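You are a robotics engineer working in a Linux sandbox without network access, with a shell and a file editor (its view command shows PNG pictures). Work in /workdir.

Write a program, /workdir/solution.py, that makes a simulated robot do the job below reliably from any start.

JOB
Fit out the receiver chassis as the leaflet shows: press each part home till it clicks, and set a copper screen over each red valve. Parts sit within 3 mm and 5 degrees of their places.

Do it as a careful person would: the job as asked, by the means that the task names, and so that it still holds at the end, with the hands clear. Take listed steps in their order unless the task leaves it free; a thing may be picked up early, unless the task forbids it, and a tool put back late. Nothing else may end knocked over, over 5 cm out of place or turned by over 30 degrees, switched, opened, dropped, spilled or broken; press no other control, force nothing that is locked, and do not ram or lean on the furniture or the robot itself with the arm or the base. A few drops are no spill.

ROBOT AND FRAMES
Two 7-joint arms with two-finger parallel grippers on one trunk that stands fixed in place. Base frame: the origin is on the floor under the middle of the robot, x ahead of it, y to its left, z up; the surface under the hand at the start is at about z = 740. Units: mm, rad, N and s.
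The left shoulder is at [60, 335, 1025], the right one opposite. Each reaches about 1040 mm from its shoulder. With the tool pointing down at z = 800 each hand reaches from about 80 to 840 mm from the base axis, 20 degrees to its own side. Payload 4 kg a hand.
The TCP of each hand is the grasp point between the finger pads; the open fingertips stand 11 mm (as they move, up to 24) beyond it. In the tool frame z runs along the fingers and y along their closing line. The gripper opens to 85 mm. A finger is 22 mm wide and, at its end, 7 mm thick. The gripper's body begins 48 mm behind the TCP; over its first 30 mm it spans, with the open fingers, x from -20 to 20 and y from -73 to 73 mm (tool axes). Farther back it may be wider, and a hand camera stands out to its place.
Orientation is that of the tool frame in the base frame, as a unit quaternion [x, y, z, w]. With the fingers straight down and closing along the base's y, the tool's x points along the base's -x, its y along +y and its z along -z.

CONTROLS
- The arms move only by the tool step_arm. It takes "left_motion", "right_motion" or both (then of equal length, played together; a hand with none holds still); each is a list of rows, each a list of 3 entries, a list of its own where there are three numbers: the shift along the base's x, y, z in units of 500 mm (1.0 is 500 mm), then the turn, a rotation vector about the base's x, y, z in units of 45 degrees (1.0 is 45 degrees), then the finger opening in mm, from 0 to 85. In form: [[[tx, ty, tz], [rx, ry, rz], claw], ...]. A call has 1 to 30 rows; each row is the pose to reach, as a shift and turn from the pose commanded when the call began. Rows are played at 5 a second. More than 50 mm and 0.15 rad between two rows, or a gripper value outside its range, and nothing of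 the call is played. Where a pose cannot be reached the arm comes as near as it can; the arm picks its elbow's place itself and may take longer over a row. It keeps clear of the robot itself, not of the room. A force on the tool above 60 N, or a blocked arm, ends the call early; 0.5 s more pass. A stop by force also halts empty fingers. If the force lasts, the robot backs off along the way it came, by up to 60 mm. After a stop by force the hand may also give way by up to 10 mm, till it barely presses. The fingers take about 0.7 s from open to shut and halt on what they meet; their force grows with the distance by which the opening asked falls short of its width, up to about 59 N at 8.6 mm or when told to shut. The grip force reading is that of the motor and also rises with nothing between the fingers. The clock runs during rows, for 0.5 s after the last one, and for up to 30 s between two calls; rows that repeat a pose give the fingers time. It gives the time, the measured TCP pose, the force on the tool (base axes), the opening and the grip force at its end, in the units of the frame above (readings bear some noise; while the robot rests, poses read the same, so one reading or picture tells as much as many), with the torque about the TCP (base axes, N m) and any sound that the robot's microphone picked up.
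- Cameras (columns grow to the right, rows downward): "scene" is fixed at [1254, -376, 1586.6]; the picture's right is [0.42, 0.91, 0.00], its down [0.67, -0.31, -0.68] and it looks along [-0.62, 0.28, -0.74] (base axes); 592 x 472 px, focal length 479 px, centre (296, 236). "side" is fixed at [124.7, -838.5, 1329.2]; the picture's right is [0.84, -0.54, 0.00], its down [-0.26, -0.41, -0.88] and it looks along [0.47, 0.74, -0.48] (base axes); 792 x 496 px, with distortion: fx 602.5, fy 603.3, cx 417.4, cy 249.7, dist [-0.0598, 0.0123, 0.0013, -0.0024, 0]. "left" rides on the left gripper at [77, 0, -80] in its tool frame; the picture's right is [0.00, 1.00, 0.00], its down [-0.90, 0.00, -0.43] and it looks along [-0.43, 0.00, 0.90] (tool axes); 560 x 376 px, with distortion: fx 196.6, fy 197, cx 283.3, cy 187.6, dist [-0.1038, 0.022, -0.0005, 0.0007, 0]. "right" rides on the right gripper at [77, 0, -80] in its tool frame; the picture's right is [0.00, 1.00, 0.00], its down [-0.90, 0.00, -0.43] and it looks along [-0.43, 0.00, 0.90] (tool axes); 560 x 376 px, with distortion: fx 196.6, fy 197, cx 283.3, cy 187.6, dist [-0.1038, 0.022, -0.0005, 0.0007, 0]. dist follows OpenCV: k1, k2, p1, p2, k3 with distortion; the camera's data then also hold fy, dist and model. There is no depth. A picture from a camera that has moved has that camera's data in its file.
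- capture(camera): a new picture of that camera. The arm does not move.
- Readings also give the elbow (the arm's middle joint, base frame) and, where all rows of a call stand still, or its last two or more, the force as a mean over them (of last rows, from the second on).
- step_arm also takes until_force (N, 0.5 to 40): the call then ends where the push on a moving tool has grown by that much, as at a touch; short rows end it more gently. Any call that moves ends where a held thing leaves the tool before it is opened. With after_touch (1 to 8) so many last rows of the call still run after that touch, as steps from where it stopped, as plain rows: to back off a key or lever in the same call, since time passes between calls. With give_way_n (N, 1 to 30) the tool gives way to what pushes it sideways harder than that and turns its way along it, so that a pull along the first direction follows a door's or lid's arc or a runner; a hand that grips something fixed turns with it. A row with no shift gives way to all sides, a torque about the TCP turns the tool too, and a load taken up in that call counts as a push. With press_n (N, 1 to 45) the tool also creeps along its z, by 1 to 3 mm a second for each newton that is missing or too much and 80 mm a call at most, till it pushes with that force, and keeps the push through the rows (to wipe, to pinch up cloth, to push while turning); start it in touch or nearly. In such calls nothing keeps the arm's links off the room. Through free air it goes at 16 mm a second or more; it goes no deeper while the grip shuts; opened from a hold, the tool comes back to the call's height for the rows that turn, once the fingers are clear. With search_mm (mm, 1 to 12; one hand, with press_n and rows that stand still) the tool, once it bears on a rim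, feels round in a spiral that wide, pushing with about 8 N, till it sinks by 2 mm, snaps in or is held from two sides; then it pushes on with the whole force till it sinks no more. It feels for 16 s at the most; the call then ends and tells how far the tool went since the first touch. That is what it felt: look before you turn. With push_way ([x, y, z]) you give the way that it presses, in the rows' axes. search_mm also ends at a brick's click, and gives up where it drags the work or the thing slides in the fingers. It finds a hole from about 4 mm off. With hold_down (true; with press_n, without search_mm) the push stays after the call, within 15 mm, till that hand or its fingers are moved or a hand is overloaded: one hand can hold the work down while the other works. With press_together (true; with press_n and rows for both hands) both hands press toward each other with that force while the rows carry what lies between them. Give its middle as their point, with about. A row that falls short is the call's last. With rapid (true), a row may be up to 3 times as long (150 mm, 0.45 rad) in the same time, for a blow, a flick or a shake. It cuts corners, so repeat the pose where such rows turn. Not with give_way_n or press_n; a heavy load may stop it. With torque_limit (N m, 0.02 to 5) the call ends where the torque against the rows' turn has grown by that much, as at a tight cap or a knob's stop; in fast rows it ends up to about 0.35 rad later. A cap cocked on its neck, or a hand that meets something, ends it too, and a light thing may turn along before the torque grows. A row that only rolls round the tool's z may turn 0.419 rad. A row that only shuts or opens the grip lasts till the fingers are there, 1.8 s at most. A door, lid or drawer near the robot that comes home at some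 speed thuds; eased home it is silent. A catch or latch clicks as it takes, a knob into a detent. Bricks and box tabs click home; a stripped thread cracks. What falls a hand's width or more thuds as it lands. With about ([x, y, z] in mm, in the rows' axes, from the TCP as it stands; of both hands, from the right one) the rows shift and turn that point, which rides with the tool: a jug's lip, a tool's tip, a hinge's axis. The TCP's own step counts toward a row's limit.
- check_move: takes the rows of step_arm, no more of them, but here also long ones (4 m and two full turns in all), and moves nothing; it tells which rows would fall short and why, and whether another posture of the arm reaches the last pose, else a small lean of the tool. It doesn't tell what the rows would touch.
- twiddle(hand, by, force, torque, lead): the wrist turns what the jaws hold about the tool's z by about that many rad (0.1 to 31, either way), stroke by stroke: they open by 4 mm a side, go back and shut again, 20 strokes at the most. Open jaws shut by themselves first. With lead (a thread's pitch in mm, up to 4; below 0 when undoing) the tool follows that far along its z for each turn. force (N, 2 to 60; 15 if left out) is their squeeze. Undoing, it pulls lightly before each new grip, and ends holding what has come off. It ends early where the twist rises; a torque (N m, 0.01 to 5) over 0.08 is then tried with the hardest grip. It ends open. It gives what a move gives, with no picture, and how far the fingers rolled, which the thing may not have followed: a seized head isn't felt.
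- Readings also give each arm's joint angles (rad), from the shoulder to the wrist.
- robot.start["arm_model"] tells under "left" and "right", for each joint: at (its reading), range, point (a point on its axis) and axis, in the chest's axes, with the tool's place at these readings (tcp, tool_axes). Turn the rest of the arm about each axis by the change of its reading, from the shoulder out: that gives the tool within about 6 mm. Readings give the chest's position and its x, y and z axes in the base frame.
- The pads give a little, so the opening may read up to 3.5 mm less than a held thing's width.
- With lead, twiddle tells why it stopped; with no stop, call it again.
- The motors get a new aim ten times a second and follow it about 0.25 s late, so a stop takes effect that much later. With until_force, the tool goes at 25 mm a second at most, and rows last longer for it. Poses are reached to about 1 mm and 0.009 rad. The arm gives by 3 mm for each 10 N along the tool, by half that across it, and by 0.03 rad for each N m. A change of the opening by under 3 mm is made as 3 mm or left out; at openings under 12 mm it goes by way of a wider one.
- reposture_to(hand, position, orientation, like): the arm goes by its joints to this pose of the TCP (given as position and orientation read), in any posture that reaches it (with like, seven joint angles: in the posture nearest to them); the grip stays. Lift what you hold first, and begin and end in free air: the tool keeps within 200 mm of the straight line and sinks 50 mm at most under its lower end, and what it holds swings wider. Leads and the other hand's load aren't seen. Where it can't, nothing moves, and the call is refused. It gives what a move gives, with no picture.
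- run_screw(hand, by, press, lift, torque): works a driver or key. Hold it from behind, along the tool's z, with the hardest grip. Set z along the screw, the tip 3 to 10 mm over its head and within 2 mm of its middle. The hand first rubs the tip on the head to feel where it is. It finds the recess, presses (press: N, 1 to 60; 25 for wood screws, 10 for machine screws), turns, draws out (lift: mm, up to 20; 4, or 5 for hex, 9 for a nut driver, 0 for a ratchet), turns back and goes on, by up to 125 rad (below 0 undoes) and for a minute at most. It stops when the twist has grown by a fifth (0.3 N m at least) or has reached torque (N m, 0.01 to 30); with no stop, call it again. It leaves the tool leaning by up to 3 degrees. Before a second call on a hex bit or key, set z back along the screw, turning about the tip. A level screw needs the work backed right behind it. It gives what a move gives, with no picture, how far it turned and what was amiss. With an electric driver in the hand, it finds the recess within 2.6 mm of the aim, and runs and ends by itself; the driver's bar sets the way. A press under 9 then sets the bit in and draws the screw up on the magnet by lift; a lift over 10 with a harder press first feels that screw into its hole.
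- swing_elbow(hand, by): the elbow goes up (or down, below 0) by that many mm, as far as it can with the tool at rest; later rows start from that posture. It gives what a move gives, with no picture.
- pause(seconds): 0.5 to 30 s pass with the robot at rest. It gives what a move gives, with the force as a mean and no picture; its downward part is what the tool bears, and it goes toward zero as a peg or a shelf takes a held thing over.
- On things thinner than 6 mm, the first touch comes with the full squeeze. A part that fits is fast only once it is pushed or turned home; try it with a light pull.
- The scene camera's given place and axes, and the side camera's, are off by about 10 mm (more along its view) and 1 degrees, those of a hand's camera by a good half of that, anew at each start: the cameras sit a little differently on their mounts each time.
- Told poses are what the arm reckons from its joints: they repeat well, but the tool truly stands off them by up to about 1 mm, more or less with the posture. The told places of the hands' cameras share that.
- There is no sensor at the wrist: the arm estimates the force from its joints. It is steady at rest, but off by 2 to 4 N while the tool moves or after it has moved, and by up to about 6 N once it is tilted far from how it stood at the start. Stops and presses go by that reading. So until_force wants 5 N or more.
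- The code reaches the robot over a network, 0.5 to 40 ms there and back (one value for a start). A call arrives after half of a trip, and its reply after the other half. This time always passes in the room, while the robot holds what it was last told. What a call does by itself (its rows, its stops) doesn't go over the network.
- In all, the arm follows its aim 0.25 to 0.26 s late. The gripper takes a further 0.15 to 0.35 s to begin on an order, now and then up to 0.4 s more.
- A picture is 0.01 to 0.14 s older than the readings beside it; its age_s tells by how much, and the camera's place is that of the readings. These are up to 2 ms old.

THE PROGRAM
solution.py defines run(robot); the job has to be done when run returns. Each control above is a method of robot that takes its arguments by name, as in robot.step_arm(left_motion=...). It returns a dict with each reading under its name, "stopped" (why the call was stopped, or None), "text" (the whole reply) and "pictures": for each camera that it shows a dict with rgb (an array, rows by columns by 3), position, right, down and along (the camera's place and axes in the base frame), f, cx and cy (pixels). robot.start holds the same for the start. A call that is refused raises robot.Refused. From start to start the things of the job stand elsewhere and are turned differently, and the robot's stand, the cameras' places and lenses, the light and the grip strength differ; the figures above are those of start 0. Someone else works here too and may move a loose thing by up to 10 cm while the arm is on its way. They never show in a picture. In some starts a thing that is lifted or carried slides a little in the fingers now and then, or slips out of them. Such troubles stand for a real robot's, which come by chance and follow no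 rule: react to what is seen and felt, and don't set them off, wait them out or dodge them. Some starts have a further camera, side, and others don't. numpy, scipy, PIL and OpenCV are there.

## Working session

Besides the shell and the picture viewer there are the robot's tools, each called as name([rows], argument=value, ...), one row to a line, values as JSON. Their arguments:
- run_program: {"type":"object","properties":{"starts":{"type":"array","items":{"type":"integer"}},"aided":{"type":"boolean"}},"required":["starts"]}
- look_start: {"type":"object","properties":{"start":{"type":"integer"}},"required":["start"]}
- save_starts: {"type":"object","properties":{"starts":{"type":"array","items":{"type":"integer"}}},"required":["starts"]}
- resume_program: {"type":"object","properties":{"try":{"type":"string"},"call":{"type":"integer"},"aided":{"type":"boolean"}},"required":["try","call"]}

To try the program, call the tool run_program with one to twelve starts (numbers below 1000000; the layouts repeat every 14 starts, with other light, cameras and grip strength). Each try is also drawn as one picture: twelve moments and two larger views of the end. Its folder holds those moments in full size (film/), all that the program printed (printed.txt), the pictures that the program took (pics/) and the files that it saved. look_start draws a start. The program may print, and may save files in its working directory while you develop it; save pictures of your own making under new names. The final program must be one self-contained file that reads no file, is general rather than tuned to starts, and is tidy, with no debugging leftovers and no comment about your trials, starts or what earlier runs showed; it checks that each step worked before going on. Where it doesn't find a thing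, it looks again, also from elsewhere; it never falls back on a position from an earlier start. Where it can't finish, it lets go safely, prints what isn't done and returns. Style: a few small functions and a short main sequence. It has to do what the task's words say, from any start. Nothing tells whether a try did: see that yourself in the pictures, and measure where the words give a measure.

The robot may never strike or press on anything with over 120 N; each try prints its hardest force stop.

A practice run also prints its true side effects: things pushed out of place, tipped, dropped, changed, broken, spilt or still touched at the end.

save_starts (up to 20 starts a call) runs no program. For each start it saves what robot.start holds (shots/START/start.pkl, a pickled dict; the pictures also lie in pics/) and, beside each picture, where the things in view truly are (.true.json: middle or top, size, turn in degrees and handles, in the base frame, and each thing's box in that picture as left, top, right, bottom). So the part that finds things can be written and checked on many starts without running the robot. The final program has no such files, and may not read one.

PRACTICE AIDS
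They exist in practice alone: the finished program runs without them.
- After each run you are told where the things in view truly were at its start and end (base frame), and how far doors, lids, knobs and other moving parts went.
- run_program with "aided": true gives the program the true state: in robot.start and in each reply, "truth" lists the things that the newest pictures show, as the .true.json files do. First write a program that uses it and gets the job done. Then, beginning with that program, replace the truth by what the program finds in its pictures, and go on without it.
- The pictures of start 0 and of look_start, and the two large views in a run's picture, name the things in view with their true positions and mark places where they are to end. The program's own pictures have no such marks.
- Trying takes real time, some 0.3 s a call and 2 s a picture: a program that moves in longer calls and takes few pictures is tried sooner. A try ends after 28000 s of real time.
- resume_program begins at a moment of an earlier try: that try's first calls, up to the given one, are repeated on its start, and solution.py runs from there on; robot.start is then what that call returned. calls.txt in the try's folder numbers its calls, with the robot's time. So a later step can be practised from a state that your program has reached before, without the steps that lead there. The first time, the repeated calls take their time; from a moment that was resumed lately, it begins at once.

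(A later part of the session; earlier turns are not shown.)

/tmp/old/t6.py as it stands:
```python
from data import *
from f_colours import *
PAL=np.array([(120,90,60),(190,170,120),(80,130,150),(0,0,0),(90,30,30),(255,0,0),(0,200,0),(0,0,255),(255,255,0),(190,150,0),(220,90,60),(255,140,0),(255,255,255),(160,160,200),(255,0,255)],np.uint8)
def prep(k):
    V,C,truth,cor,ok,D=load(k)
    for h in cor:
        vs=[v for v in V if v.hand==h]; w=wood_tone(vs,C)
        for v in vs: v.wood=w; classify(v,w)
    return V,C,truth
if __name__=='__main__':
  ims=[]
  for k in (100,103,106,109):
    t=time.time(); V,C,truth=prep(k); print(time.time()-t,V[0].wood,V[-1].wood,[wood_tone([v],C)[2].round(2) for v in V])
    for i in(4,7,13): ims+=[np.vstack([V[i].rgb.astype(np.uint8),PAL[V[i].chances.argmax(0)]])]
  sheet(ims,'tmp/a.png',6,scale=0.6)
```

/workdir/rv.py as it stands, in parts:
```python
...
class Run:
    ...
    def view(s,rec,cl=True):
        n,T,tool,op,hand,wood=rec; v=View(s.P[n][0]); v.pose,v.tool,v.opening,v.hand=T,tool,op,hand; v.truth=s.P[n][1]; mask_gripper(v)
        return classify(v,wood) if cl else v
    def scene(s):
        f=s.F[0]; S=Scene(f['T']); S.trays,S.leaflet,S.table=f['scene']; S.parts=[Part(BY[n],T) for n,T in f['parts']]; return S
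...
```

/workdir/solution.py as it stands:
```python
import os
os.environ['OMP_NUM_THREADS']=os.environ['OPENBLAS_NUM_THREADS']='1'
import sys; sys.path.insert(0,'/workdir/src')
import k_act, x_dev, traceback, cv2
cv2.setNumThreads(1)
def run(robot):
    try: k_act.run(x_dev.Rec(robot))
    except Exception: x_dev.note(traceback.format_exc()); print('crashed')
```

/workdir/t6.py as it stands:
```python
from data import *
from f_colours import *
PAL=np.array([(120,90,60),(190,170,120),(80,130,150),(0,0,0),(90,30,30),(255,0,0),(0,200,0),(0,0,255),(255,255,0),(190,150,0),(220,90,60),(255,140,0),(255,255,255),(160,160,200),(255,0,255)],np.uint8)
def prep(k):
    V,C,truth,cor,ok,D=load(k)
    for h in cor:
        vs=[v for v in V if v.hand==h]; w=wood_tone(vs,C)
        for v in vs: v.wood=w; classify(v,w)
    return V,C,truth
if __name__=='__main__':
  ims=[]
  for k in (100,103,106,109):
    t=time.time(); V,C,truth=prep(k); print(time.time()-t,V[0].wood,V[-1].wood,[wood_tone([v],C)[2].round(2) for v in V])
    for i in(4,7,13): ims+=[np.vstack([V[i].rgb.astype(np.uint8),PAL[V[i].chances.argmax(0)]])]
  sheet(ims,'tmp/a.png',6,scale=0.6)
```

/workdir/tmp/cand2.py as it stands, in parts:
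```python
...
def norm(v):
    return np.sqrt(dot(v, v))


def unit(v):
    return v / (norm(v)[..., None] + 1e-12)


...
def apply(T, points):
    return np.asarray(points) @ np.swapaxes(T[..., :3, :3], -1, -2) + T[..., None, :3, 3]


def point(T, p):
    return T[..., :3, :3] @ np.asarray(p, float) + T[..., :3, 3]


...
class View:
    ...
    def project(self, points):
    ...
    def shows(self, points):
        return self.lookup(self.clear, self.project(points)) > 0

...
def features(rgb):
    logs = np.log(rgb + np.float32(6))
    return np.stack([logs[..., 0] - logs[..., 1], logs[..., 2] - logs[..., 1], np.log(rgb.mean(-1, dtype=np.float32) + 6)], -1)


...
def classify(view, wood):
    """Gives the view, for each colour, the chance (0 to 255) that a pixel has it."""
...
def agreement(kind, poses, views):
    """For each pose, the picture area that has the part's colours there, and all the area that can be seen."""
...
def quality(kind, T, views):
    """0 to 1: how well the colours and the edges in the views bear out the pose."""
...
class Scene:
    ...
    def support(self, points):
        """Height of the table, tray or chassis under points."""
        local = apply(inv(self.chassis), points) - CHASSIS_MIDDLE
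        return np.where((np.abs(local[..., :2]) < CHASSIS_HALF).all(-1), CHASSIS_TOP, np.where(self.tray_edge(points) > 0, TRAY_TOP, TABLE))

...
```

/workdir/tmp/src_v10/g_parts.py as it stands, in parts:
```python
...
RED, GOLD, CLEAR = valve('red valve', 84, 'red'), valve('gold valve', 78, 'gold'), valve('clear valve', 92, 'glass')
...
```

```bash
cd /workdir && cp tmp/cand2.py solution.py && for k in 214 207 215 216; do echo "== $k"; grep -n -B4 -A3 "MISHAP\|STOP\|REFUSED" runs/028_start$k/log.txt | cut -c1-260; done | head -150
```

```text
== 214
57-283#166   seat 1 tilt [-0.9  0.3] q 0.74 
58-283#166 lamp right detour [ 612.3 -141.3  748. ] axis [9.6 2.7 0. ] angle 90.00 [-20.6  -5.   16.8] 11.54
59-304#176   close [-0.3 -0.1  0. ] 0.69 q 0.58 0.50 shown 1.69 was 0.73 
60-310#179   width 20.8 [ 0.7 -0.7  6.8] [ 1.  -2.4  4.4]
61:312#180   MISHAP the fingers did not close on the part
62-326#189   near: lamp [ 608.  -141.2  748. ] [9.9 1.7 0. ] 0.60 
63-326#189   looked 3 missing []
64-326#189 lamp right detour [ 608.  -141.2  748. ] axis [9.9 1.7 0. ] angle 90.00 [-20.6  -5.   16.8] 9.47
--
247-1086#656   near: clear valve [ 627.  -477.8  755.5] [-9.  -4.3 -0. ] 0.65 | true [1.  0.8 0.5] tilt 90
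248-1086#656   looked 3 missing []
249-1086#656 clear valve right fit [ 627.  -477.8  755.5] axis [-9.  -4.3 -0. ] angle 45.00 [-14.3   0.   72.8] 1.81
250-1100#662   close [-0.   0.1 -0. ] 0.10 q 0.43 0.26 shown 2.00 was 0.65 | true [1.  0.7 0.5] tilt 90
251:1100#662   MISHAP the part is not where it was
252-1118#672   near: clear valve [ 627.  -477.9  755.5] [-9.  -4.3 -0. ] 0.66 | true [1.  0.9 0.5] tilt 90
253-1118#672   looked 3 missing []
254-1118#672 clear valve right fit [ 627.  -477.9  755.5] axis [-9.  -4.3 -0. ] angle 45.00 [-14.3   0.   72.8] 2.15
== 207
3-90#50 explored [641.8  48.8 784. ] -0.02 [1, -1] True missing [] [8.2 8.6 8.6 8.4 7.3 7.9 7.8 9.3 8.3 7.  6.1 6.9 7.2 9.2 8.6 8.6 6.3 8.7]
4-90#50 large knob left fit [497.2 550.3 751. ] axis [ 0. -0. 10.] angle 0.00 [-2.5  0.  27.6] 1.53
5-131#57   close [-1.1 -0.2 -0. ] 0.00 q 0.43 0.44 shown 2.00 was 0.92 | true [42.8 55.9  0. ] tilt 0
6-136#60   width 29.1 [0.1 0.6 0. ] [0.4 1.1 2.4]
7:138#61   MISHAP the fingers did not close on the part
8-168#77   near: large knob [539.8 606.2 751. ] [-0. -0. 10.] 0.97 | true [-0.8 -0.2 -0. ] tilt 0
9-168#77   looked 3 missing []
10-168#77 large knob left fit [539.8 606.2 751. ] axis [-0. -0. 10.] angle 0.00 [-2.5  0.  27.6] 1.33
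--
98-474#258     bear 42  [-0.4  0.2  6.8] [-0.3 -0.7 33.9] [ -4.3  -4.2 -15.7] [ 1.2 -1.5  0.1]
99-475#259     bear 42  [-0.5  0.1  6.7] [-0.1 -0.2 39.5] [ -5.3  -4.9 -20.7] [ 1.4 -1.8 -0. ]
100-476#260     bear 42  [-0.6 -0.   6.7] [ 0.8  0.2 41.9] [ -5.6  -5.2 -23.1] [ 1.6 -2.   0. ]
101-477#261     bear 0  [0.2 0.7 7.2] [2.2 0.6 9.2] [-0.6 -0.   6.7] [-0.1 -0.1  0. ]
102:479#263   MISHAP the part did not go in
103-479#263   skim 10 0.00 45.00
104-497#275   down  [ 0.3 -0.3 -0.3] [0.  0.3 1.6] [-0.2  0.  -0.1] 30.0
105-497#276     bear 0  [ 0.1 -0.3 -0.3] [ 0.  -0.1  0.8] [ 0.3 -0.3 -0.3] [-0.   0.  -0.3]
--
273-1217#715   seat 1 tilt [2.9 1.8] q 0.63 | true [0.3 1.2 0. ] tilt 1
274-1227#721   seat 4 tilt [0.8 0.5] q 0.66 | true [0.3 1.2 0. ] tilt 1
275-1227#721 clear valve left fit [ 805.2 -199.8  757.5] axis [-9.3  3.6  1. ] angle -45.00 [-11.8   0.   72.8] 0.89
276-1235#726   close [-0.1 -0.1 -2. ] 5.74 q 0.00 0.00 shown 2.00 was 0.72 | true [18.9 45.9 -0.5] tilt 90
277:1235#726   MISHAP the part is not where it was
278-1258#741   near: clear valve [ 822.8 -154.2  755.5] [-9.4  3.3  0. ] 0.77 | true [ 1.2  0.2 -0.5] tilt 90
279-1258#741   looked 3 missing []
280-1258#741 clear valve right detour [ 822.8 -154.2  755.5] axis [-9.4  3.3  0. ] angle -60.00 [-15.6   0.   67.9] 3.54
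== 215
120-626#338     bear 42  [-1.7 -0.7  1.3] [-4.2  1.2 13. ] [-1.   0.2 -1.7] [-0.1  0.1 -0.1]
121-627#339     bear 42 CLICK [-2.2 -0.5  0.1] [-1.7  1.4 17.8] [-2.7 -0.2 -6.7] [ 0.  -0.2 -0.1]
122-628#340     bear 0 CLICK [-2.1 -0.5  0.2] [-0.9  3.8  9.3] [-2.2 -0.5  0.1] [ 0.  -0.2 -0.1]
123-633#343 HEARD pop
124:636#345 STOP reposture_to stopped (right hand): the held thing left the tool; the commanded pose is now the measured one [0.513, 1.004, -0.482, 0.88, 0.635, 1.19, -0.965] [0.517, 1.0, -0.49, 0.826, 0.63, 1.241, -0.932] [0.5, 0.99, -0.58, 0.75, 0.69, 1.33, 
125:636#345   MISHAP the hand did not get there
126-644#353   near: square can [642.3  79.9 817.4] [-0.  0. 10.] 0.72 | true [-0.3  0.1  1.6] tilt 0
127-644#353   looked 3 missing []
128-644#353 square can right fit [642.3  79.9 817.4] axis [-0.  0. 10.] angle -15.00 [ 1.4  0.  42.9] 0.12
--
245-1170#679   looked 3 missing ['clear valve']
246-1199#695 everywhere; missing []
247-1199#695 clear valve right fit [ 606.1 -249.3  794.2] axis [-0.  0. 10.] angle -30.00 [-4.4  0.  71.6] 0.27
248-1225#701   close [ 1.4 -0.3 -0.2] 0.02 q 0.47 0.33 shown 2.00 was 0.50 | true [-0.5  0.5 -0. ] tilt 0
249:1225#701   MISHAP the part is not where it was
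250-1240#713   looked 3 missing ['clear valve']
251-1269#728 everywhere; missing ['clear valve']
252-1310#746 everywhere; missing ['clear valve']
--
263-1440#811 everywhere; missing ['clear valve']
264-1472#828 everywhere; missing []
265-1472#828 clear valve right fit [ 606.6 -248.8  794.1] axis [-0.  0. 10.] angle -30.00 [ 0.6  0.  61.6] 0.29
266-1494#835   close [ 0.9 -0.6 -0.1] 0.01 q 0.43 0.27 shown 2.00 was 0.52 | true [-0.5  0.4  0. ] tilt 0
267:1494#835   MISHAP the part is not where it was
268-1508#846   looked 3 missing ['clear valve']
269-1535#861 everywhere; missing []
270-1535#861 clear valve right fit [ 606.3 -249.2  794.2] axis [-0.  0. 10.] angle -30.00 [-1.9  0.  66.6] 0.40
== 216
```

```bash
cd /workdir && sed -n 108,140p runs/028_start215/log.txt | cut -c1-300; echo ...; sed -n 232,290p runs/028_start215/log.txt | cut -c1-260
```

```text
568#315   chassis [ 0.1 -0.   0. ] 0.31 1290 1287
568#315   seat 1 tilt [1.5 3.3] q 0.58 | true [0.  0.1 0.2] tilt 0
568#315 square can right fit [ 626.8 -273.2  781.4] axis [-0.  0. 10.] angle 15.00 [-1.1  0.  42.9] 0.07
583#320   close [-0.3 -1.3 -0.1] 0.00 q 0.77 0.76 shown 2.00 was 0.64 | true [ 0.5 -0.6  0.7] tilt 0
589#323   width 32.0 [-0.5  0.1  0.2] [-0.2  1.1  1.4]
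591#324   skim 4 30.45 35.00
604#331   down  [-0.6  0.5  6.9] [-0.1  0.5  1.1] [ 0.   0.5 -0.2] 32.0
604#332     bear 12  [-0.8  0.5  6.8] [-1.7  0.6  6.2] [-1.4 -0.4  1.9] [-0.  -0.2  0.2]
605#333     bear 12  [-1.9 -0.2  5.7] [-2.3  1.4  9.7] [-2.  -1.2 -2.3] [ 0.2 -0.4  0.2]
606#334     bear 12  [-1.9 -0.2  5.7] [-4.5  0.1 12.6] [-2.1 -1.5 -4.5] [ 0.1 -0.4  0.2]
607#335     bear 0  [-1.5 -1.   5.5] [-1.4  1.5  1.2] [-1.9 -0.2  5.7] [ 0.   0.1 -0.2]
624#336   search  [-3.7 -2.6  1.3] [0.1 3.4 8.8] None
626#338     bear 42  [-1.7 -0.7  1.3] [-4.2  1.2 13. ] [-1.   0.2 -1.7] [-0.1  0.1 -0.1]
627#339     bear 42 CLICK [-2.2 -0.5  0.1] [-1.7  1.4 17.8] [-2.7 -0.2 -6.7] [ 0.  -0.2 -0.1]
628#340     bear 0 CLICK [-2.1 -0.5  0.2] [-0.9  3.8  9.3] [-2.2 -0.5  0.1] [ 0.  -0.2 -0.1]
633#343 HEARD pop
636#345 STOP reposture_to stopped (right hand): the held thing left the tool; the commanded pose is now the measured one [0.513, 1.004, -0.482, 0.88, 0.635, 1.19, -0.965] [0.517, 1.0, -0.49, 0.826, 0.63, 1.241, -0.932] [0.5, 0.99, -0.58, 0.75, 0.69, 1.33, -0.92]
636#345   MISHAP the hand did not get there
644#353   near: square can [642.3  79.9 817.4] [-0.  0. 10.] 0.72 | true [-0.3  0.1  1.6] tilt 0
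644#353   looked 3 missing []
644#353 square can right fit [642.3  79.9 817.4] axis [-0.  0. 10.] angle -15.00 [ 1.4  0.  42.9] 0.12
653#358   close [-0.3  3.9 -0.1] 0.00 q 0.67 0.67 shown 2.00 was 0.72 | true [-0.  -3.8  1.7] tilt 0
659#361   width 32.0 [ 0.1 -0.2  0.1] [ 0.  -0.3  1.4]
661#362   skim 1 11.03 35.00
666#366   down  [0.4 0.4 0.3] [0.3 0.2 1.7] [-0.3  0.5 -0.8] 32.0
667#367     bear 12  [-0.   0.4  0.2] [0.5 1.2 7.1] [-0.8 -0.5 -4.7] [ 0.3 -0.1  0.1]
668#368     bear 12  [-0.   0.2  0.2] [ 0.4  0.9 10.6] [-1.5 -1.2 -8.4] [ 0.4 -0.2  0.1]
669#369     bear 12  [-0.1  0.1  0.1] [ 1.3  1.6 11.3] [ -1.9  -1.5 -10.2] [ 0.5 -0.4 -0. ]
670#370     bear 42 CLICK [ 0.1  0.5 -0.7] [ 2.2  1.5 17. ] [ -2.9  -2.2 -15.2] [ 0.3 -0.1  0.2]
671#371     bear 0 CLICK [ 0.1  0.6 -0.6] [ 3.4  1.2 -0.7] [ 0.1  0.5 -0.7] [ 0.3 -0.1  0.2]
676#375   chassis [-0.5  0.1 -0. ] 0.56 111 131
676#375   seat 1 tilt [-0.4  1.7] q 0.75 | true [-0.1  0.   0.8] tilt 0
676#375 square can left fit [627.  374.5 781.5] axis [-0. -0. 10.] angle 15.00 [-3.6  0.  62.9] 0.37
...
1104#636     bear 12  [-0.5 -0.6  6.3] [-0.4 -0.5  7. ] [-1.4 -0.9  2.2] [ 0.1 -0.5  0.1]
1105#637     bear 12  [-0.8 -0.6  4.4] [-1.1 -1.4  9.9] [-2.1 -1.  -1.6] [-0.  -0.7  0. ]
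1106#638     bear 12  [-0.8 -0.5  3.9] [-1.9 -2.  12.5] [-2.2 -0.9 -3.7] [-0.  -0.8  0. ]
1107#639     bear 42 CLICK [-0.4 -0.5 -0.2] [ 0.8 -1.9 14.1] [-3.3 -1.4 -8.7] [-0.  -0.8  0. ]
1108#640     bear 0 CLICK [-0.1 -0.5 -0.2] [ 2.3 -0.6  4. ] [-0.4 -0.5 -0.2] [-0.2 -0.3 -0. ]
1112#644   chassis [-15.3 -20.2   0. ] 30.31 33 7
1112#644   seat 1 tilt [2.8 0.3] q 0.70 | true [0.1 0.  0. ] tilt 0
1112#644 clear valve right detour [ 479.6 -105.4  755.4] axis [ 8.4 -5.4  0. ] angle 60.00 [-15.6   0.   47.9] 3.38
1127#650   close [-0.3 -0.8  0.1] 0.11 q 0.67 0.58 shown 2.00 was 0.66 | true [-0.4  0.2 -0.5] tilt 90
1133#653   width 30.7 [-0.1  0.1 -0.3] [ 0.1  1.9 -0.3]
1134#654   skim 8 19.56 38.30
1150#665   down CLICK [-0.1 -0.1  0.5] [ 0.  -0.4  0.6] [0.5 2.2 2.4] 30.7
1151#666     bear 0 CLICK [ 0.  -0.   0.6] [1.  2.1 2.5] [-0.1 -0.1  0.5] [ 0.3  0.2 -0.1]
1170#679   looked 3 missing ['clear valve']
1199#695 everywhere; missing []
1199#695 clear valve right fit [ 606.1 -249.3  794.2] axis [-0.  0. 10.] angle -30.00 [-4.4  0.  71.6] 0.27
1225#701   close [ 1.4 -0.3 -0.2] 0.02 q 0.47 0.33 shown 2.00 was 0.50 | true [-0.5  0.5 -0. ] tilt 0
1225#701   MISHAP the part is not where it was
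1240#713   looked 3 missing ['clear valve']
1269#728 everywhere; missing ['clear valve']
1310#746 everywhere; missing ['clear valve']
1328#755 everywhere; missing ['clear valve']
1353#766 everywhere; missing ['clear valve']
1353#766 clear valve left detour [738.7 415.8 763.5] axis [10.   0.6 -0. ] angle 105.00 [-15.5   0.   59.8] 4.01
1376#773   close [ 0.3  0.2 -0.1] 0.95 q 0.72 0.70 shown 2.00 was 0.70 | true [-1.1 -0.1  0.5] tilt 90
1382#776   width 30.4 [-0.5 -0.1 -0.1] [-1.1  0.1 -0.3]
1383#777   skim 4 5.29 45.05
1398#784   down  [ 0.1  0.2 -0.4] [1.8 0.  2.7] [-1.5  1.9 -1.7] 30.4
1398#785     bear 0  [ 0.1 -0.  -0.3] [ 0.   1.2 -0.7] [ 0.1  0.2 -0.4] [ 0.2 -0.3 -0.4]
1414#796   near: clear valve [578.9 575.6 755.4] [-9.7  2.5  0. ] 0.79 | true [0.1 0.4 0.6] tilt 90
1414#796   looked 3 missing ['clear valve']
1440#811 everywhere; missing ['clear valve']
1472#828 everywhere; missing []
1472#828 clear valve right fit [ 606.6 -248.8  794.1] axis [-0.  0. 10.] angle -30.00 [ 0.6  0.  61.6] 0.29
1494#835   close [ 0.9 -0.6 -0.1] 0.01 q 0.43 0.27 shown 2.00 was 0.52 | true [-0.5  0.4  0. ] tilt 0
1494#835   MISHAP the part is not where it was
1508#846   looked 3 missing ['clear valve']
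1535#861 everywhere; missing []
1535#861 clear valve right fit [ 606.3 -249.2  794.2] axis [-0.  0. 10.] angle -30.00 [-1.9  0.  66.6] 0.40
1560#867   close [ 0.9 -0.3 -0.2] 0.01 q 0.38 0.25 shown 2.00 was 0.51 | true [-0.3  0.5  0. ] tilt 0
1566#870   width 29.9 [ 0.  -0.   0.7] [-2.1  2.7  0.6]
1568#871   skim 7 5.68 49.67
1581#881   down  [-0.3 -0.5  9.8] [ 0.4 -1.1  1.3] [1.  2.2 0.4] 29.9
1582#882     bear 12  [-0.8 -0.7  7.8] [ 0.6 -1.6  5.3] [-1.2 -1.   4.8] [ 0.1 -0.5 -0.1]
1582#883     bear 12  [-0.6 -0.6  7.2] [-0.7 -2.2  8.9] [-1.9 -1.4  0.1] [ 0.1 -0.6 -0.1]
1583#884     bear 12  [-0.8 -0.9  5.7] [ 0.2 -2.1  9.6] [-2.2 -1.8 -2.6] [ 0.3 -0.8 -0.1]
1584#885     bear 12  [-0.8 -0.9  5.5] [-0.4 -2.6 12.2] [-2.4 -2.1 -4.9] [ 0.3 -0.8 -0.1]
1585#886     bear 42 CLICK [-0.9 -1.1  1. ] [ 0.1  0.8 12.1] [-3.1 -3.  -9.9] [ 0.3 -0.8 -0. ]
1586#887     bear 0 CLICK [-0.  -0.8  0.7] [1.2 3.6 1.5] [-0.9 -1.1  1. ] [ 0.  -0.3 -0.1]
1591#891   chassis [ 0.6  0.1 -0. ] 0.68 55 63
1591#891   seat 1 tilt [ 1.1 -0.1] q 0.43 | true [-0.1  0.1  0. ] tilt 0
1591#891 clear valve left fit [579.3 575.7 755.4] axis [-9.7  2.6 -0. ] angle 45.00 [-14.3   0.   72.8] 2.09
1613#902   close [-0.3  0.7  0.1] 0.06 q 0.61 0.55 shown 2.00 was 0.79 | true [ 0.1 -0.4  0.5] tilt 90
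1619#905   width 29.9 [ 0.1 -0.   0. ] [-3.   1.8  3. ]
1620#906   skim 9 0.00 46.17
1638#917   down  [0.5 1.  7.1] [-2.2  1.2  1.7] [ 3.6 -0.7 -0.2] 29.9
1639#918     bear 12  [-0.   1.2  6.3] [-2.3  2.7  5.3] [-1.1  1.2  2.1] [-0.2  0.   0.2]
1640#919     bear 12  [-0.5  1.3  4.7] [-0.6  1.7  7. ] [-2.5  2.  -2.6] [-0.5 -0.4  0.2]
1641#920     bear 12  [-0.5  1.5  4.3] [-1.5  2.5 10.2] [-3.1  2.1 -6.4] [-0.6 -0.4  0.2]
```

```bash
cd /workdir && sed -n 76,125p runs/028_start207/log.txt | cut -c1-260; echo; sed -n 56,85p runs/028_start214/log.txt | cut -c1-260
```

```text
409#223   close [-0.5  0.1  0.1] 0.49 q 0.84 0.84 shown 2.00 was 0.79 | true [0.6 0.5 0. ] tilt 90
415#226   width 30.0 [-0.   0.1  0. ] [ 2.8 -1.   0.8]
416#227   skim 8 5.00 35.00
433#238   down  [-0.4  0.5  7.4] [0.1 0.4 0.8] [0.  1.1 0.2] 30.0
434#239     bear 12  [-0.7  0.1  7.3] [0.7 1.5 6.5] [-1.3 -0.3  2.4] [ 0.2 -0.2 -0. ]
435#240     bear 12  [-0.8  0.   7.2] [ 1.7  1.6 11. ] [-1.9 -0.8 -1.7] [ 0.5 -0.6  0.1]
435#241     bear 12  [-0.8  0.   7.2] [-0.6  0.3 12.8] [-1.9 -0.9 -3.2] [ 0.5 -0.6  0.1]
436#242     bear 0  [-0.7  0.1  7.4] [0.7 4.  1.7] [-0.8  0.   7.2] [ 0.1  0.1 -0. ]
443#243   search  [-1.5 -0.1  7.3] [0.4 3.3 2.5] stopped in row 5 (right hand): it sank and bears again, or is held from two sides; the commanded pose is now the measured one
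444#244     bear 42  [-0.1 -0.1  7.2] [1.1 1.5 8.1] [-1.1 -0.2  2.3] [ 1.  -1.2 -0.2]
445#245     bear 42  [-0.3 -0.2  7.1] [ 1.   1.2 14. ] [-2.2 -0.8 -2.7] [ 1.2 -1.4 -0.2]
446#246     bear 42  [-0.4 -0.3  7. ] [ 0.8  0.8 19.8] [-3.1 -1.3 -7.7] [ 1.5 -1.8 -0.1]
447#247     bear 42  [-0.5 -0.5  6.9] [ 0.8  0.9 25.4] [ -4.1  -1.8 -12.7] [ 1.7 -2.1 -0.2]
448#248     bear 42  [-0.7 -0.5  6.7] [ 0.6  0.2 31.5] [ -5.   -2.2 -17.7] [ 1.9 -2.5 -0.2]
449#249     bear 42  [-0.8 -0.6  6.6] [ 1.6  0.1 36.3] [ -5.8  -2.5 -22.7] [ 2.2 -2.7 -0.1]
450#250     bear 42  [-0.9 -0.6  6.5] [-0.8 -1.5 42.5] [ -6.3  -2.8 -26.9] [ 2.5 -2.9 -0.2]
451#251     bear 0  [ 0. -0.  7.] [5.  4.6 2.4] [-0.9 -0.6  6.5] [ 0.3 -0.4 -0.1]
468#252   search  [-0.3  0.8  7.3] [ 0.1 -0.4  8. ] None
470#254     bear 42  [0.2 0.8 7.4] [ 2.4  1.2 10.6] [-1.3 -0.9  4.3] [ 0.2 -0.4 -0. ]
471#255     bear 42  [0.1 0.7 7.3] [ 2.2  0.6 16.5] [-2.  -1.8 -0.7] [ 0.5 -0.7  0. ]
472#256     bear 42  [-0.1  0.6  7.2] [ 2.1  1.1 22.1] [-2.8 -2.7 -5.7] [ 0.7 -1.  -0.1]
473#257     bear 42  [-0.3  0.3  6.9] [ 1.9  0.8 27.7] [ -3.6  -3.5 -10.7] [ 1.  -1.3  0. ]
474#258     bear 42  [-0.4  0.2  6.8] [-0.3 -0.7 33.9] [ -4.3  -4.2 -15.7] [ 1.2 -1.5  0.1]
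475#259     bear 42  [-0.5  0.1  6.7] [-0.1 -0.2 39.5] [ -5.3  -4.9 -20.7] [ 1.4 -1.8 -0. ]
476#260     bear 42  [-0.6 -0.   6.7] [ 0.8  0.2 41.9] [ -5.6  -5.2 -23.1] [ 1.6 -2.   0. ]
477#261     bear 0  [0.2 0.7 7.2] [2.2 0.6 9.2] [-0.6 -0.   6.7] [-0.1 -0.1  0. ]
479#263   MISHAP the part did not go in
479#263   skim 10 0.00 45.00
497#275   down  [ 0.3 -0.3 -0.3] [0.  0.3 1.6] [-0.2  0.  -0.1] 30.0
497#276     bear 0  [ 0.1 -0.3 -0.3] [ 0.  -0.1  0.8] [ 0.3 -0.3 -0.3] [-0.   0.  -0.3]
529#291   chassis [-0.1 -0.1  0. ] 0.36 1342 1352
545#300   near: capacitor [ 605.6 -462.1  770.7] [ 0.  0. 10.] 0.84 | true [1.4 1.1 0.3] tilt 0
545#300   looked 3 missing []
545#300 capacitor right fit [ 605.6 -462.1  770.7] axis [ 0.  0. 10.] angle 15.00 [ 1.3  0.  43.1] 0.21
556#305   close [ 0.  0. -0.] 0.00 q 0.85 0.85 shown 2.00 was 0.84 | true [1.3 1.  0.3] tilt 0
562#308   width 30.0 [-0.1  0.   0. ] [0.7 0.8 1.3]
563#309   skim 8 5.00 35.00
578#320   down  [0.4 0.2 1.6] [-0.3  2.6  1.5] [-1.7  1.5 -0.2] 30.0
578#321     bear 12  [0.2 0.1 1.5] [2.  3.3 5.5] [-0.8  0.1 -3.4] [ 0.3 -0.5 -0.2]
579#322     bear 12  [0.1 0.1 1.5] [ 0.3  1.6 10.6] [-1.7  0.4 -8. ] [ 0.2 -0.5 -0.3]
580#323     bear 12  [0.  0.1 1.5] [ 1.1  1.9 12.2] [-2.1  0.2 -9.7] [ 0.3 -0.8 -0.1]
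581#324     bear 42  [-0.1  0.2  1.4] [ 0.4  1.1 17.4] [ -3.2  -0.2 -14.7] [ 0.4 -0.9 -0.2]
582#325     bear 42  [-0.1  0.2  1.4] [-0.3  0.7 22.4] [ -4.3  -0.9 -19.7] [ 0.5 -1.1 -0.4]
583#326     bear 42  [-0.3 -0.   0.9] [-1.   1.2 27.6] [ -5.4  -1.5 -24.7] [ 0.8 -1.4 -0.2]
584#327     bear 42 CLICK [ 0.5 -0.  -0.2] [ 2.4  2.3 30.8] [ -6.4  -2.1 -29.7] [ 0.3 -1.5 -0.4]
586#328     bear 0 CLICK [ 0.8 -0.  -0.3] [0.5 4.2 0.5] [ 0.5 -0.  -0.2] [ 0.1 -0.7 -0.2]
590#332   chassis [-0.3  0.3  0. ] 0.59 180 179
590#332   seat 1 tilt [-0.3  0.1] q 0.81 | true [0.3 0.2 0.2] tilt 0
590#332 capacitor right detour [ 582.2 -273.7  763. ] axis [ 3.9  9.2 -0. ] angle -105.00 [-18.1   0.    3.8] 3.63
600#338   close [-0.3 -0.4  0. ] 0.18 q 0.89 0.88 shown 2.00 was 0.86 | true [ 1.1  2.1 -0. ] tilt 90

283#166   chassis [0.5 0.5 0. ] 0.83 219 229
283#166   seat 1 tilt [-0.9  0.3] q 0.74 
283#166 lamp right detour [ 612.3 -141.3  748. ] axis [9.6 2.7 0. ] angle 90.00 [-20.6  -5.   16.8] 11.54
304#176   close [-0.3 -0.1  0. ] 0.69 q 0.58 0.50 shown 1.69 was 0.73 
310#179   width 20.8 [ 0.7 -0.7  6.8] [ 1.  -2.4  4.4]
312#180   MISHAP the fingers did not close on the part
326#189   near: lamp [ 608.  -141.2  748. ] [9.9 1.7 0. ] 0.60 
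326#189   looked 3 missing []
326#189 lamp right detour [ 608.  -141.2  748. ] axis [9.9 1.7 0. ] angle 90.00 [-20.6  -5.   16.8] 9.47
336#194   close [-0.2 -0.4 -0. ] 0.02 q 0.80 0.78 shown 2.00 was 0.60 
342#197   width 32.6 [-0.1 -0.1 -0.2] [-0.2 -0.3  4.1]
343#198   skim 2 40.77 37.10
358#203   down  [ 0.3 -0.1 -0. ] [-0.7  1.3 -1. ] [ 0.6 -0.8  3.8] 32.6
359#204     bear 0  [ 0.5 -0.1 -0. ] [0.  0.2 2.5] [ 0.3 -0.1 -0. ] [-0.   0.2 -0.2]
374#214   near: lamp [ 626.3 -263.6  756. ] [-9.9 -1.   0. ] 0.85 
374#214   looked 3 missing []
374#214 lamp right fit [ 626.3 -263.6  756. ] axis [-9.9 -1.   0. ] angle -60.00 [-21.3   0.   26.3] 5.62
388#219   close [-0.4  0.3  0. ] 0.54 q 0.81 0.78 shown 2.00 was 0.85 
394#222   width 15.7 [-0.2  0.1 -0.1] [ 2.8 -1.   2.4]
395#223   skim 5 5.59 35.00
409#231   down  [-0.3  0.8  9.5] [0.7 0.2 0. ] [ 2.  -1.   4.1] 15.7
410#232     bear 12  [-1.1 -0.   5.5] [1.4 2.7 0.6] [-1.3 -0.1  4.5] [0.  0.  0.3]
411#233     bear 12  [-1.5  0.2  2.4] [1.1 3.  3.9] [-2.  -0.1 -0.5] [ 0.1 -0.2  0.4]
412#234     bear 12  [-1.6  0.6  1.6] [-1.8  2.1 10.9] [-2.5  0.  -5.5] [ 0.1 -0.6  0.1]
412#235     bear 12  [-1.7  0.6  1.3] [-2.7  1.6 12.7] [-2.3 -0.1 -7.1] [ 0.2 -0.7  0.2]
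414#236     bear 42  [-1.9  0.5  0.7] [-2.6  2.  18.9] [ -3.4  -0.8 -12.1] [ 0.3 -1.4  0.2]
414#237     bear 42  [-2.   0.5  0.3] [-2.5  2.  24.7] [ -4.3  -1.3 -17.1] [ 0.5 -1.8  0.2]
415#238     bear 42  [-2.2  0.5  0. ] [-3.9  1.3 30.5] [ -5.1  -1.8 -22.1] [ 0.5 -2.5  0.1]
416#239     bear 42 CLICK [-2.7  0.6 -1.7] [-4.8  2.7 33.5] [ -6.5  -2.6 -27.1] [ 0.6 -2.9  0.1]
418#240     bear 0 CLICK [-2.3  0.6 -0.8] [3.9 2.4 4.7] [-2.7  0.6 -1.7] [0.1 0.  0.2]
```

```bash
cd /workdir && export OMP_NUM_THREADS=1 OPENBLAS_NUM_THREADS=1 && cmp solution.py tmp/cand2.py && echo "solution.py = cand2" && timeout 300 python rv.py 028_start215 close,again 1150 1565 && sed -n 1,39p src/f_colours.py
```

```text
solution.py = cand2
from e_motion import *

# ------------------------------------------------------------------- colours
# Features: log red/green, log blue/green and log brightness, each relative to the table's wood.
# A row holds a colour's three means, three spreads and three correlations.

COLOURS = {
    'wood':   [-0.01, 0.03, 0.02, 0.03, 0.06, 0.17, -0.66, -0.28, -0.04],
    'tray':   [-0.09, 0.10, 0.20, 0.03, 0.03, 0.17, -0.49, -0.40, 0.25],
    'paint':  [-0.37, 0.44, -0.11, 0.04, 0.03, 0.23, -0.54, -0.05, 0.06],
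    'black':  [-0.15, 0.27, -0.92, 0.09, 0.15, 0.35, -0.89, -0.54, 0.39],
    'brown':  [0.07, 0.16, -0.82, 0.11, 0.14, 0.39, -0.74, -0.79, 0.83],
    'red':    [0.81, 0.29, -0.48, 0.15, 0.12, 0.28, -0.25, -0.39, 0.71],
    'green':  [-0.88, -0.08, -0.47, 0.08, 0.09, 0.24, 0.22, -0.03, 0.66],
    'blue':   [-0.62, 0.92, -0.32, 0.06, 0.05, 0.23, -0.72, 0.02, -0.02],
    'yellow': [-0.06, -0.65, 0.06, 0.04, 0.22, 0.22, -0.69, -0.52, 0.32],
    'gold':   [0.01, -0.64, -0.13, 0.06, 0.13, 0.26, -0.83, -0.69, 0.54],
    'brass':  [0.01, -0.42, -0.24, 0.08, 0.18, 0.34, -0.80, -0.66, 0.55],
    'copper': [0.46, -0.39, -0.65, 0.13, 0.20, 0.34, -0.60, -0.65, 0.21],
    'orange': [0.35, -0.67, -0.12, 0.06, 0.32, 0.19, -0.81, -0.69, 0.50],
    'white':  [-0.23, 0.35, 0.40, 0.04, 0.05, 0.22, -0.70, -0.43, 0.34],
    'glass':  [-0.19, 0.33, -0.14, 0.05, 0.06, 0.20, -0.78, 0.13, -0.20],
    'metal':  [-0.22, 0.37, 0.15, 0.04, 0.05, 0.42, -0.60, -0.65, 0.65],
}
COLOUR_INDEX = {name: k for k, name in enumerate(list(COLOURS) + ['any'])}
ANY = COLOUR_INDEX['any']


def features(rgb):
    logs = np.log(rgb + np.float32(6))
    return np.stack([logs[..., 0] - logs[..., 1], logs[..., 2] - logs[..., 1], np.log(rgb.mean(-1, dtype=np.float32) + 6)], -1)


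def wood_tone(views, chassis):
    """The features of the bare table in one camera's pictures."""
    spots = apply(chassis, grid(np.arange(-200, 300, 15), np.arange(-640, 641, 15), [TABLE - CHASSIS_TOP]))
    tones = np.vstack([features(view.rgb[tuple(view.project(spots[view.shows(spots)]).round().astype(int).T[::-1])])
                       for view in views])
    tones = tones[tones[:, 0] - tones[:, 1] > 0.3]
```

View /workdir/tmp/a.png

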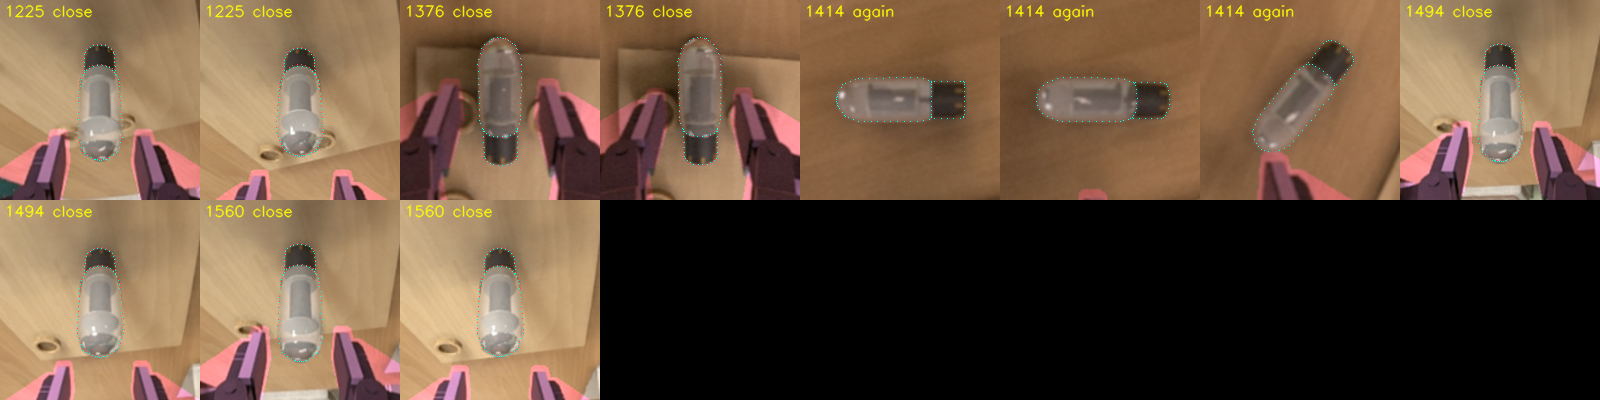

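```bash
cd /workdir && export OMP_NUM_THREADS=1 OPENBLAS_NUM_THREADS=1 && ls -la runs/*/pics.pkl | awk '{print $5,$9}' && cat t7.py | head -30 && cat > t55.py <<'E'
from rv import *
import os
out=[]
for d in sorted(glob.glob('runs/*/pics.pkl')):
    name=d.split('/')[1]
    if not os.path.exists(f'runs/{name}/fits.pkl'): continue
    try: R=Run(name); S=R.scene()
    except Exception as e: continue
    for f in R.F:
        if f['kind']=='clear valve' and f['tag'] in('close','again','seat'):
            try: vs=[R.view(r,False) for r in f['views']]
            except Exception: continue
            tr=[t for t in vs[-1].truth or [] if t['name']=='clear valve']
            m=point(f['T'],CLEAR.middle)
            if not tr or min(norm(t['centre']-m) for t in tr)>4: continue
            for v,r in zip(vs,f['views']): v.wood=r[5]
            out.append((name,f['tag'],f['t'],f['T'],float(S.support(m[None])[0]),vs))
pickle.dump(out,open('tmp/glass.pkl','wb'))
np.set_printoptions(precision=2)
for name,tag,t,T,sup,vs in out:
    X=[]
    for v in vs:
        k=CLEAR.colours==COLOUR_INDEX['glass']; c=apply(T,CLEAR.centres[k]); n=unit(CLEAR.areas[k])@T[:3,:3].T
        ok=(dot(n,unit(v.eye-c))>0.3)&v.shows(c); p=v.project(c[ok]).round().astype(int)
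        X.append(features(cv2.GaussianBlur(np.float32(v.rgb),(0,0),.6))[p[:,1],p[:,0]]-v.wood); classify(v,v.wood)
    X=np.vstack(X); a,b=agreement(CLEAR,T,vs)
    print(name,tag,int(t),'up' if T[2,2]>.9 else 'ly',sup,np.median(X,0),X.std(0),'q %.2f share %.2f'%(quality(CLEAR,T,vs),a/b))
E
timeout 500 python t55.py
```

```text
26009703 runs/011_start112/pics.pkl
20934639 runs/011_start114/pics.pkl
18397107 runs/012_start116/pics.pkl
29816001 runs/012_start117/pics.pkl
24740937 runs/012_start118/pics.pkl
18397107 runs/012_start119/pics.pkl
21569022 runs/012_start120/pics.pkl
21569022 runs/012_start121/pics.pkl
3171915 runs/013_start124/pics.pkl
4413384 runs/014_start123/pics.pkl
4413384 runs/015_start123/pics.pkl
2529288 runs/016_start123/pics.pkl
4204335 runs/017_start123/pics.pkl
30456165 runs/023_start134/pics.pkl
27283653 runs/023_start136/pics.pkl
22207626 runs/025_start201/pics.pkl
18400598 runs/025_start202/pics.pkl
34263208 runs/025_start203/pics.pkl
82485441 runs/028_start207/pics.pkl
74871408 runs/028_start214/pics.pkl
109134609 runs/028_start215/pics.pkl
60277824 runs/028_start216/pics.pkl
from t6 import *
from g_parts import *
NAMES={'smoothing capacitor':'capacitor','square filter can':'square can'}
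BY={k.name:k for k in KINDS}
def best_views(V,c,n=4):
    vs=[v for v in V if v.shows(c+CUBE*18).mean()>.7]
    return sorted(vs,key=lambda v:norm(v.eye-c))[:n]
def rest(kind):
    def f(T):
        l=kind.lowest(T); return [max(740-l,l-748,0)]
    return f
def draw(v,kind,T,size=130,mm=120):
    c=point(T,kind.middle); u=v.project(c); w=int(min(mm,kind.length*1.5+15)*197/norm(v.eye-c))|1; s=size/w
    im=cv2.resize(cv2.getRectSubPix(v.rgb,(w,w),tuple(map(float,u))),(size,size),interpolation=cv2.INTER_CUBIC).clip(0,255).astype(np.uint8)
    for p in outline(kind,T,v)[1]:
        q=((p-u)*s+(size-1)/2).round().astype(int)
        if 0<=q.min() and q.max()<size: im[q[1],q[0]]=(0,255,255)
    return im
if __name__=='__main__':
  import collections; E=collections.defaultdict(list); F={}; ims=collections.defaultdict(list)
  for k in KS:
    V,C,truth=prep(k); t0=time.time(); F[k]=[]
    for t in truth:
        kind=BY[NAMES.get(t['name'],t['name'])]; c=np.array(t['centre']); vs=best_views(V,c)
        if not vs: print('unseen',k,t); continue
        T0=search(kind,vs,c+RANDOM.normal(size=3)*[5,5,0],(740,748)); T=refine(kind,T0,vs,rest(kind))
        m,s=agreement(kind,T,vs); e=point(T,kind.middle)-c; tilt=np.degrees(np.arccos(T[2,2]))
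        E[kind.name].append([norm(point(T0,kind.middle)-c),norm(e),*e,abs(tilt-t['tilt']),m/s,e@T[:3,2]]); F[k].append((kind.name,T,norm(e),abs(tilt-t['tilt'])))
        ims[kind.name].append((norm(e),draw(vs[0],kind,T)))
  pickle.dump(F,open('tmp/fits.pkl','wb'))
012_start117 close 295 ly 740.0 [-0.24  0.39 -0.13] [0.06 0.06 0.14] q 0.86 share 0.81
012_start117 again 328 ly 740.0 [-0.23  0.38  0.  ] [0.06 0.07 0.18] q 0.78 share 0.79
012_start117 close 342 ly 740.0 [-0.24  0.39  0.04] [0.08 0.08 0.17] q 0.57 share 0.48
012_start117 again 398 ly 740.0 [-0.22  0.37 -0.01] [0.06 0.08 0.17] q 0.74 share 0.78
012_start117 close 410 ly 740.0 [-0.25  0.4   0.06] [0.07 0.08 0.17] q 0.54 share 0.45
012_start117 seat 454 up 784.0 [-0.24  0.37 -0.03] [0.05 0.06 0.18] q 0.39 share 0.46
012_start121 close 325 ly 748.0 [-0.17  0.29 -0.04] [0.05 0.09 0.14] q 0.69 share 0.76
012_start121 seat 359 up 784.0 [-0.22  0.37 -0.07] [0.08 0.08 0.18] q 0.51 share 0.58
023_start134 again 205 ly 740.0 [-0.2   0.33  0.01] [0.06 0.09 0.21] q 0.63 share 0.66
025_start202 close 132 ly 740.0 [-0.22  0.38 -0.04] [0.08 0.11 0.15] q 0.69 share 0.73
025_start202 seat 164 up 784.0 [-0.26  0.41 -0.03] [0.07 0.07 0.19] q 0.51 share 0.50
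025_start202 close 186 ly 740.0 [-0.21  0.36  0.  ] [0.06 0.08 0.15] q 0.84 share 0.77
025_start202 seat 218 up 784.0 [-0.21  0.36 -0.06] [0.08 0.08 0.33] q 0.61 share 0.62
025_start202 seat 230 up 784.0 [-0.23  0.38  0.05] [0.07 0.06 0.2 ] q 0.50 share 0.44
025_start202 seat 236 up 784.0 [-0.22  0.37  0.02] [0.07 0.06 0.19] q 0.56 share 0.49
028_start207 again 1258 ly 740.0 [-0.21  0.35  0.05] [0.06 0.08 0.15] q 0.77 share 0.72
028_start207 close 1270 ly 740.0 [-0.23  0.36  0.02] [0.07 0.07 0.15] q 0.82 share 0.75
028_start207 again 1310 up 748.0 [-0.21  0.35 -0.02] [0.06 0.07 0.19] q 0.59 share 0.58
028_start207 close 1330 up 748.0 [-0.21  0.35 -0.03] [0.06 0.08 0.23] q 0.67 share 0.66
028_start207 seat 1360 up 784.0 [-0.26  0.41 -0.  ] [0.08 0.07 0.19] q 0.45 share 0.33
028_start207 close 1378 ly 740.0 [-0.22  0.35 -0.14] [0.09 0.12 0.17] q 0.75 share 0.68
028_start207 again 1422 ly 740.0 [-0.21  0.37 -0.02] [0.06 0.07 0.16] q 0.82 share 0.77
028_start207 close 1431 ly 740.0 [-0.23  0.37 -0.05] [0.06 0.07 0.18] q 0.83 share 0.74
028_start207 seat 1470 up 784.0 [-0.27  0.42  0.2 ] [0.07 0.07 0.2 ] q 0.30 share 0.23
028_start207 seat 1481 up 784.0 [-0.24  0.4   0.15] [0.07 0.07 0.2 ] q 0.41 share 0.32
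028_start207 seat 1492 up 784.0 [-0.23  0.37  0.12] [0.07 0.06 0.2 ] q 0.44 share 0.39
028_start207 seat 1498 up 784.0 [-0.25  0.38  0.07] [0.07 0.06 0.19] q 0.46 share 0.42
028_start214 close 1046 ly 740.0 [-0.21  0.31  0.02] [0.09 0.13 0.17] q 0.52 share 0.46
028_start214 again 1085 ly 740.0 [-0.21  0.33  0.26] [0.05 0.06 0.22] q 0.65 share 0.53
028_start214 close 1099 ly 740.0 [-0.23  0.32  0.43] [0.06 0.06 0.2 ] q 0.43 share 0.26
028_start214 again 1118 ly 740.0 [-0.21  0.33  0.23] [0.05 0.06 0.22] q 0.66 share 0.54
028_start214 close 1131 ly 740.0 [-0.23  0.32  0.34] [0.06 0.06 0.21] q 0.49 share 0.33
028_start214 seat 1164 up 784.0 [-0.23  0.36  0.09] [0.06 0.05 0.25] q 0.55 share 0.42
028_start214 close 1181 ly 740.0 [-0.22  0.35  0.14] [0.06 0.08 0.13] q 0.65 share 0.51
028_start214 again 1219 ly 740.0 [-0.21  0.35  0.05] [0.06 0.06 0.21] q 0.75 share 0.68
028_start214 close 1226 ly 740.0 [-0.23  0.36  0.08] [0.07 0.06 0.2 ] q 0.74 share 0.66
028_start214 seat 1267 up 784.0 [-0.26  0.39  0.29] [0.07 0.06 0.2 ] q 0.29 share 0.18
028_start214 seat 1278 up 784.0 [-0.24  0.37  0.26] [0.08 0.06 0.2 ] q 0.37 share 0.27
028_start214 seat 1290 up 784.0 [-0.22  0.36  0.17] [0.08 0.05 0.21] q 0.48 share 0.41
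028_start214 seat 1296 up 784.0 [-0.25  0.37  0.22] [0.08 0.06 0.22] q 0.41 share 0.31
028_start215 close 1127 ly 740.0 [-0.19  0.3  -0.18] [0.09 0.11 0.23] q 0.67 share 0.60
028_start215 close 1224 up 748.0 [-0.24  0.35  0.28] [0.04 0.06 0.2 ] q 0.47 share 0.35
028_start215 close 1376 ly 748.0 [-0.22  0.34 -0.08] [0.07 0.09 0.15] q 0.72 share 0.71
028_start215 again 1413 ly 740.0 [-0.22  0.35  0.03] [0.05 0.06 0.16] q 0.79 share 0.75
028_start215 close 1493 up 748.0 [-0.25  0.36  0.34] [0.04 0.06 0.21] q 0.43 share 0.27
028_start215 close 1560 up 748.0 [-0.25  0.36  0.38] [0.04 0.06 0.2 ] q 0.38 share 0.23
028_start215 seat 1590 up 784.0 [-0.27  0.38  0.16] [0.06 0.05 0.2 ] q 0.43 share 0.26
028_start215 close 1612 ly 740.0 [-0.2   0.35  0.09] [0.07 0.07 0.19] q 0.61 share 0.54
028_start215 seat 1648 up 784.0 [-0.23  0.37  0.13] [0.06 0.05 0.2 ] q 0.48 share 0.41
028_start215 seat 1665 up 784.0 [-0.23  0.36  0.21] [0.07 0.05 0.2 ] q 0.42 share 0.36
028_start215 seat 1671 up 784.0 [-0.24  0.37  0.21] [0.07 0.05 0.22] q 0.39 share 0.32
028_start216 close 1001 ly 740.0 [-0.19  0.35 -0.26] [0.08 0.1  0.16] q 0.69 share 0.81
028_start216 seat 1033 up 784.0 [-0.22  0.37 -0.11] [0.08 0.08 0.2 ] q 0.50 share 0.53
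028_start216 close 1052 ly 740.0 [-0.19  0.34 -0.07] [0.06 0.08 0.13] q 0.82 share 0.79
028_start216 seat 1089 up 784.0 [-0.24  0.39 -0.02] [0.07 0.09 0.26] q 0.47 share 0.56
028_start216 seat 1107 up 784.0 [-0.21  0.37  0.  ] [0.05 0.06 0.18] q 0.51 share 0.59
028_start216 seat 1112 up 784.0 [-0.22  0.38 -0.02] [0.05 0.06 0.18] q 0.47 share 0.54
```

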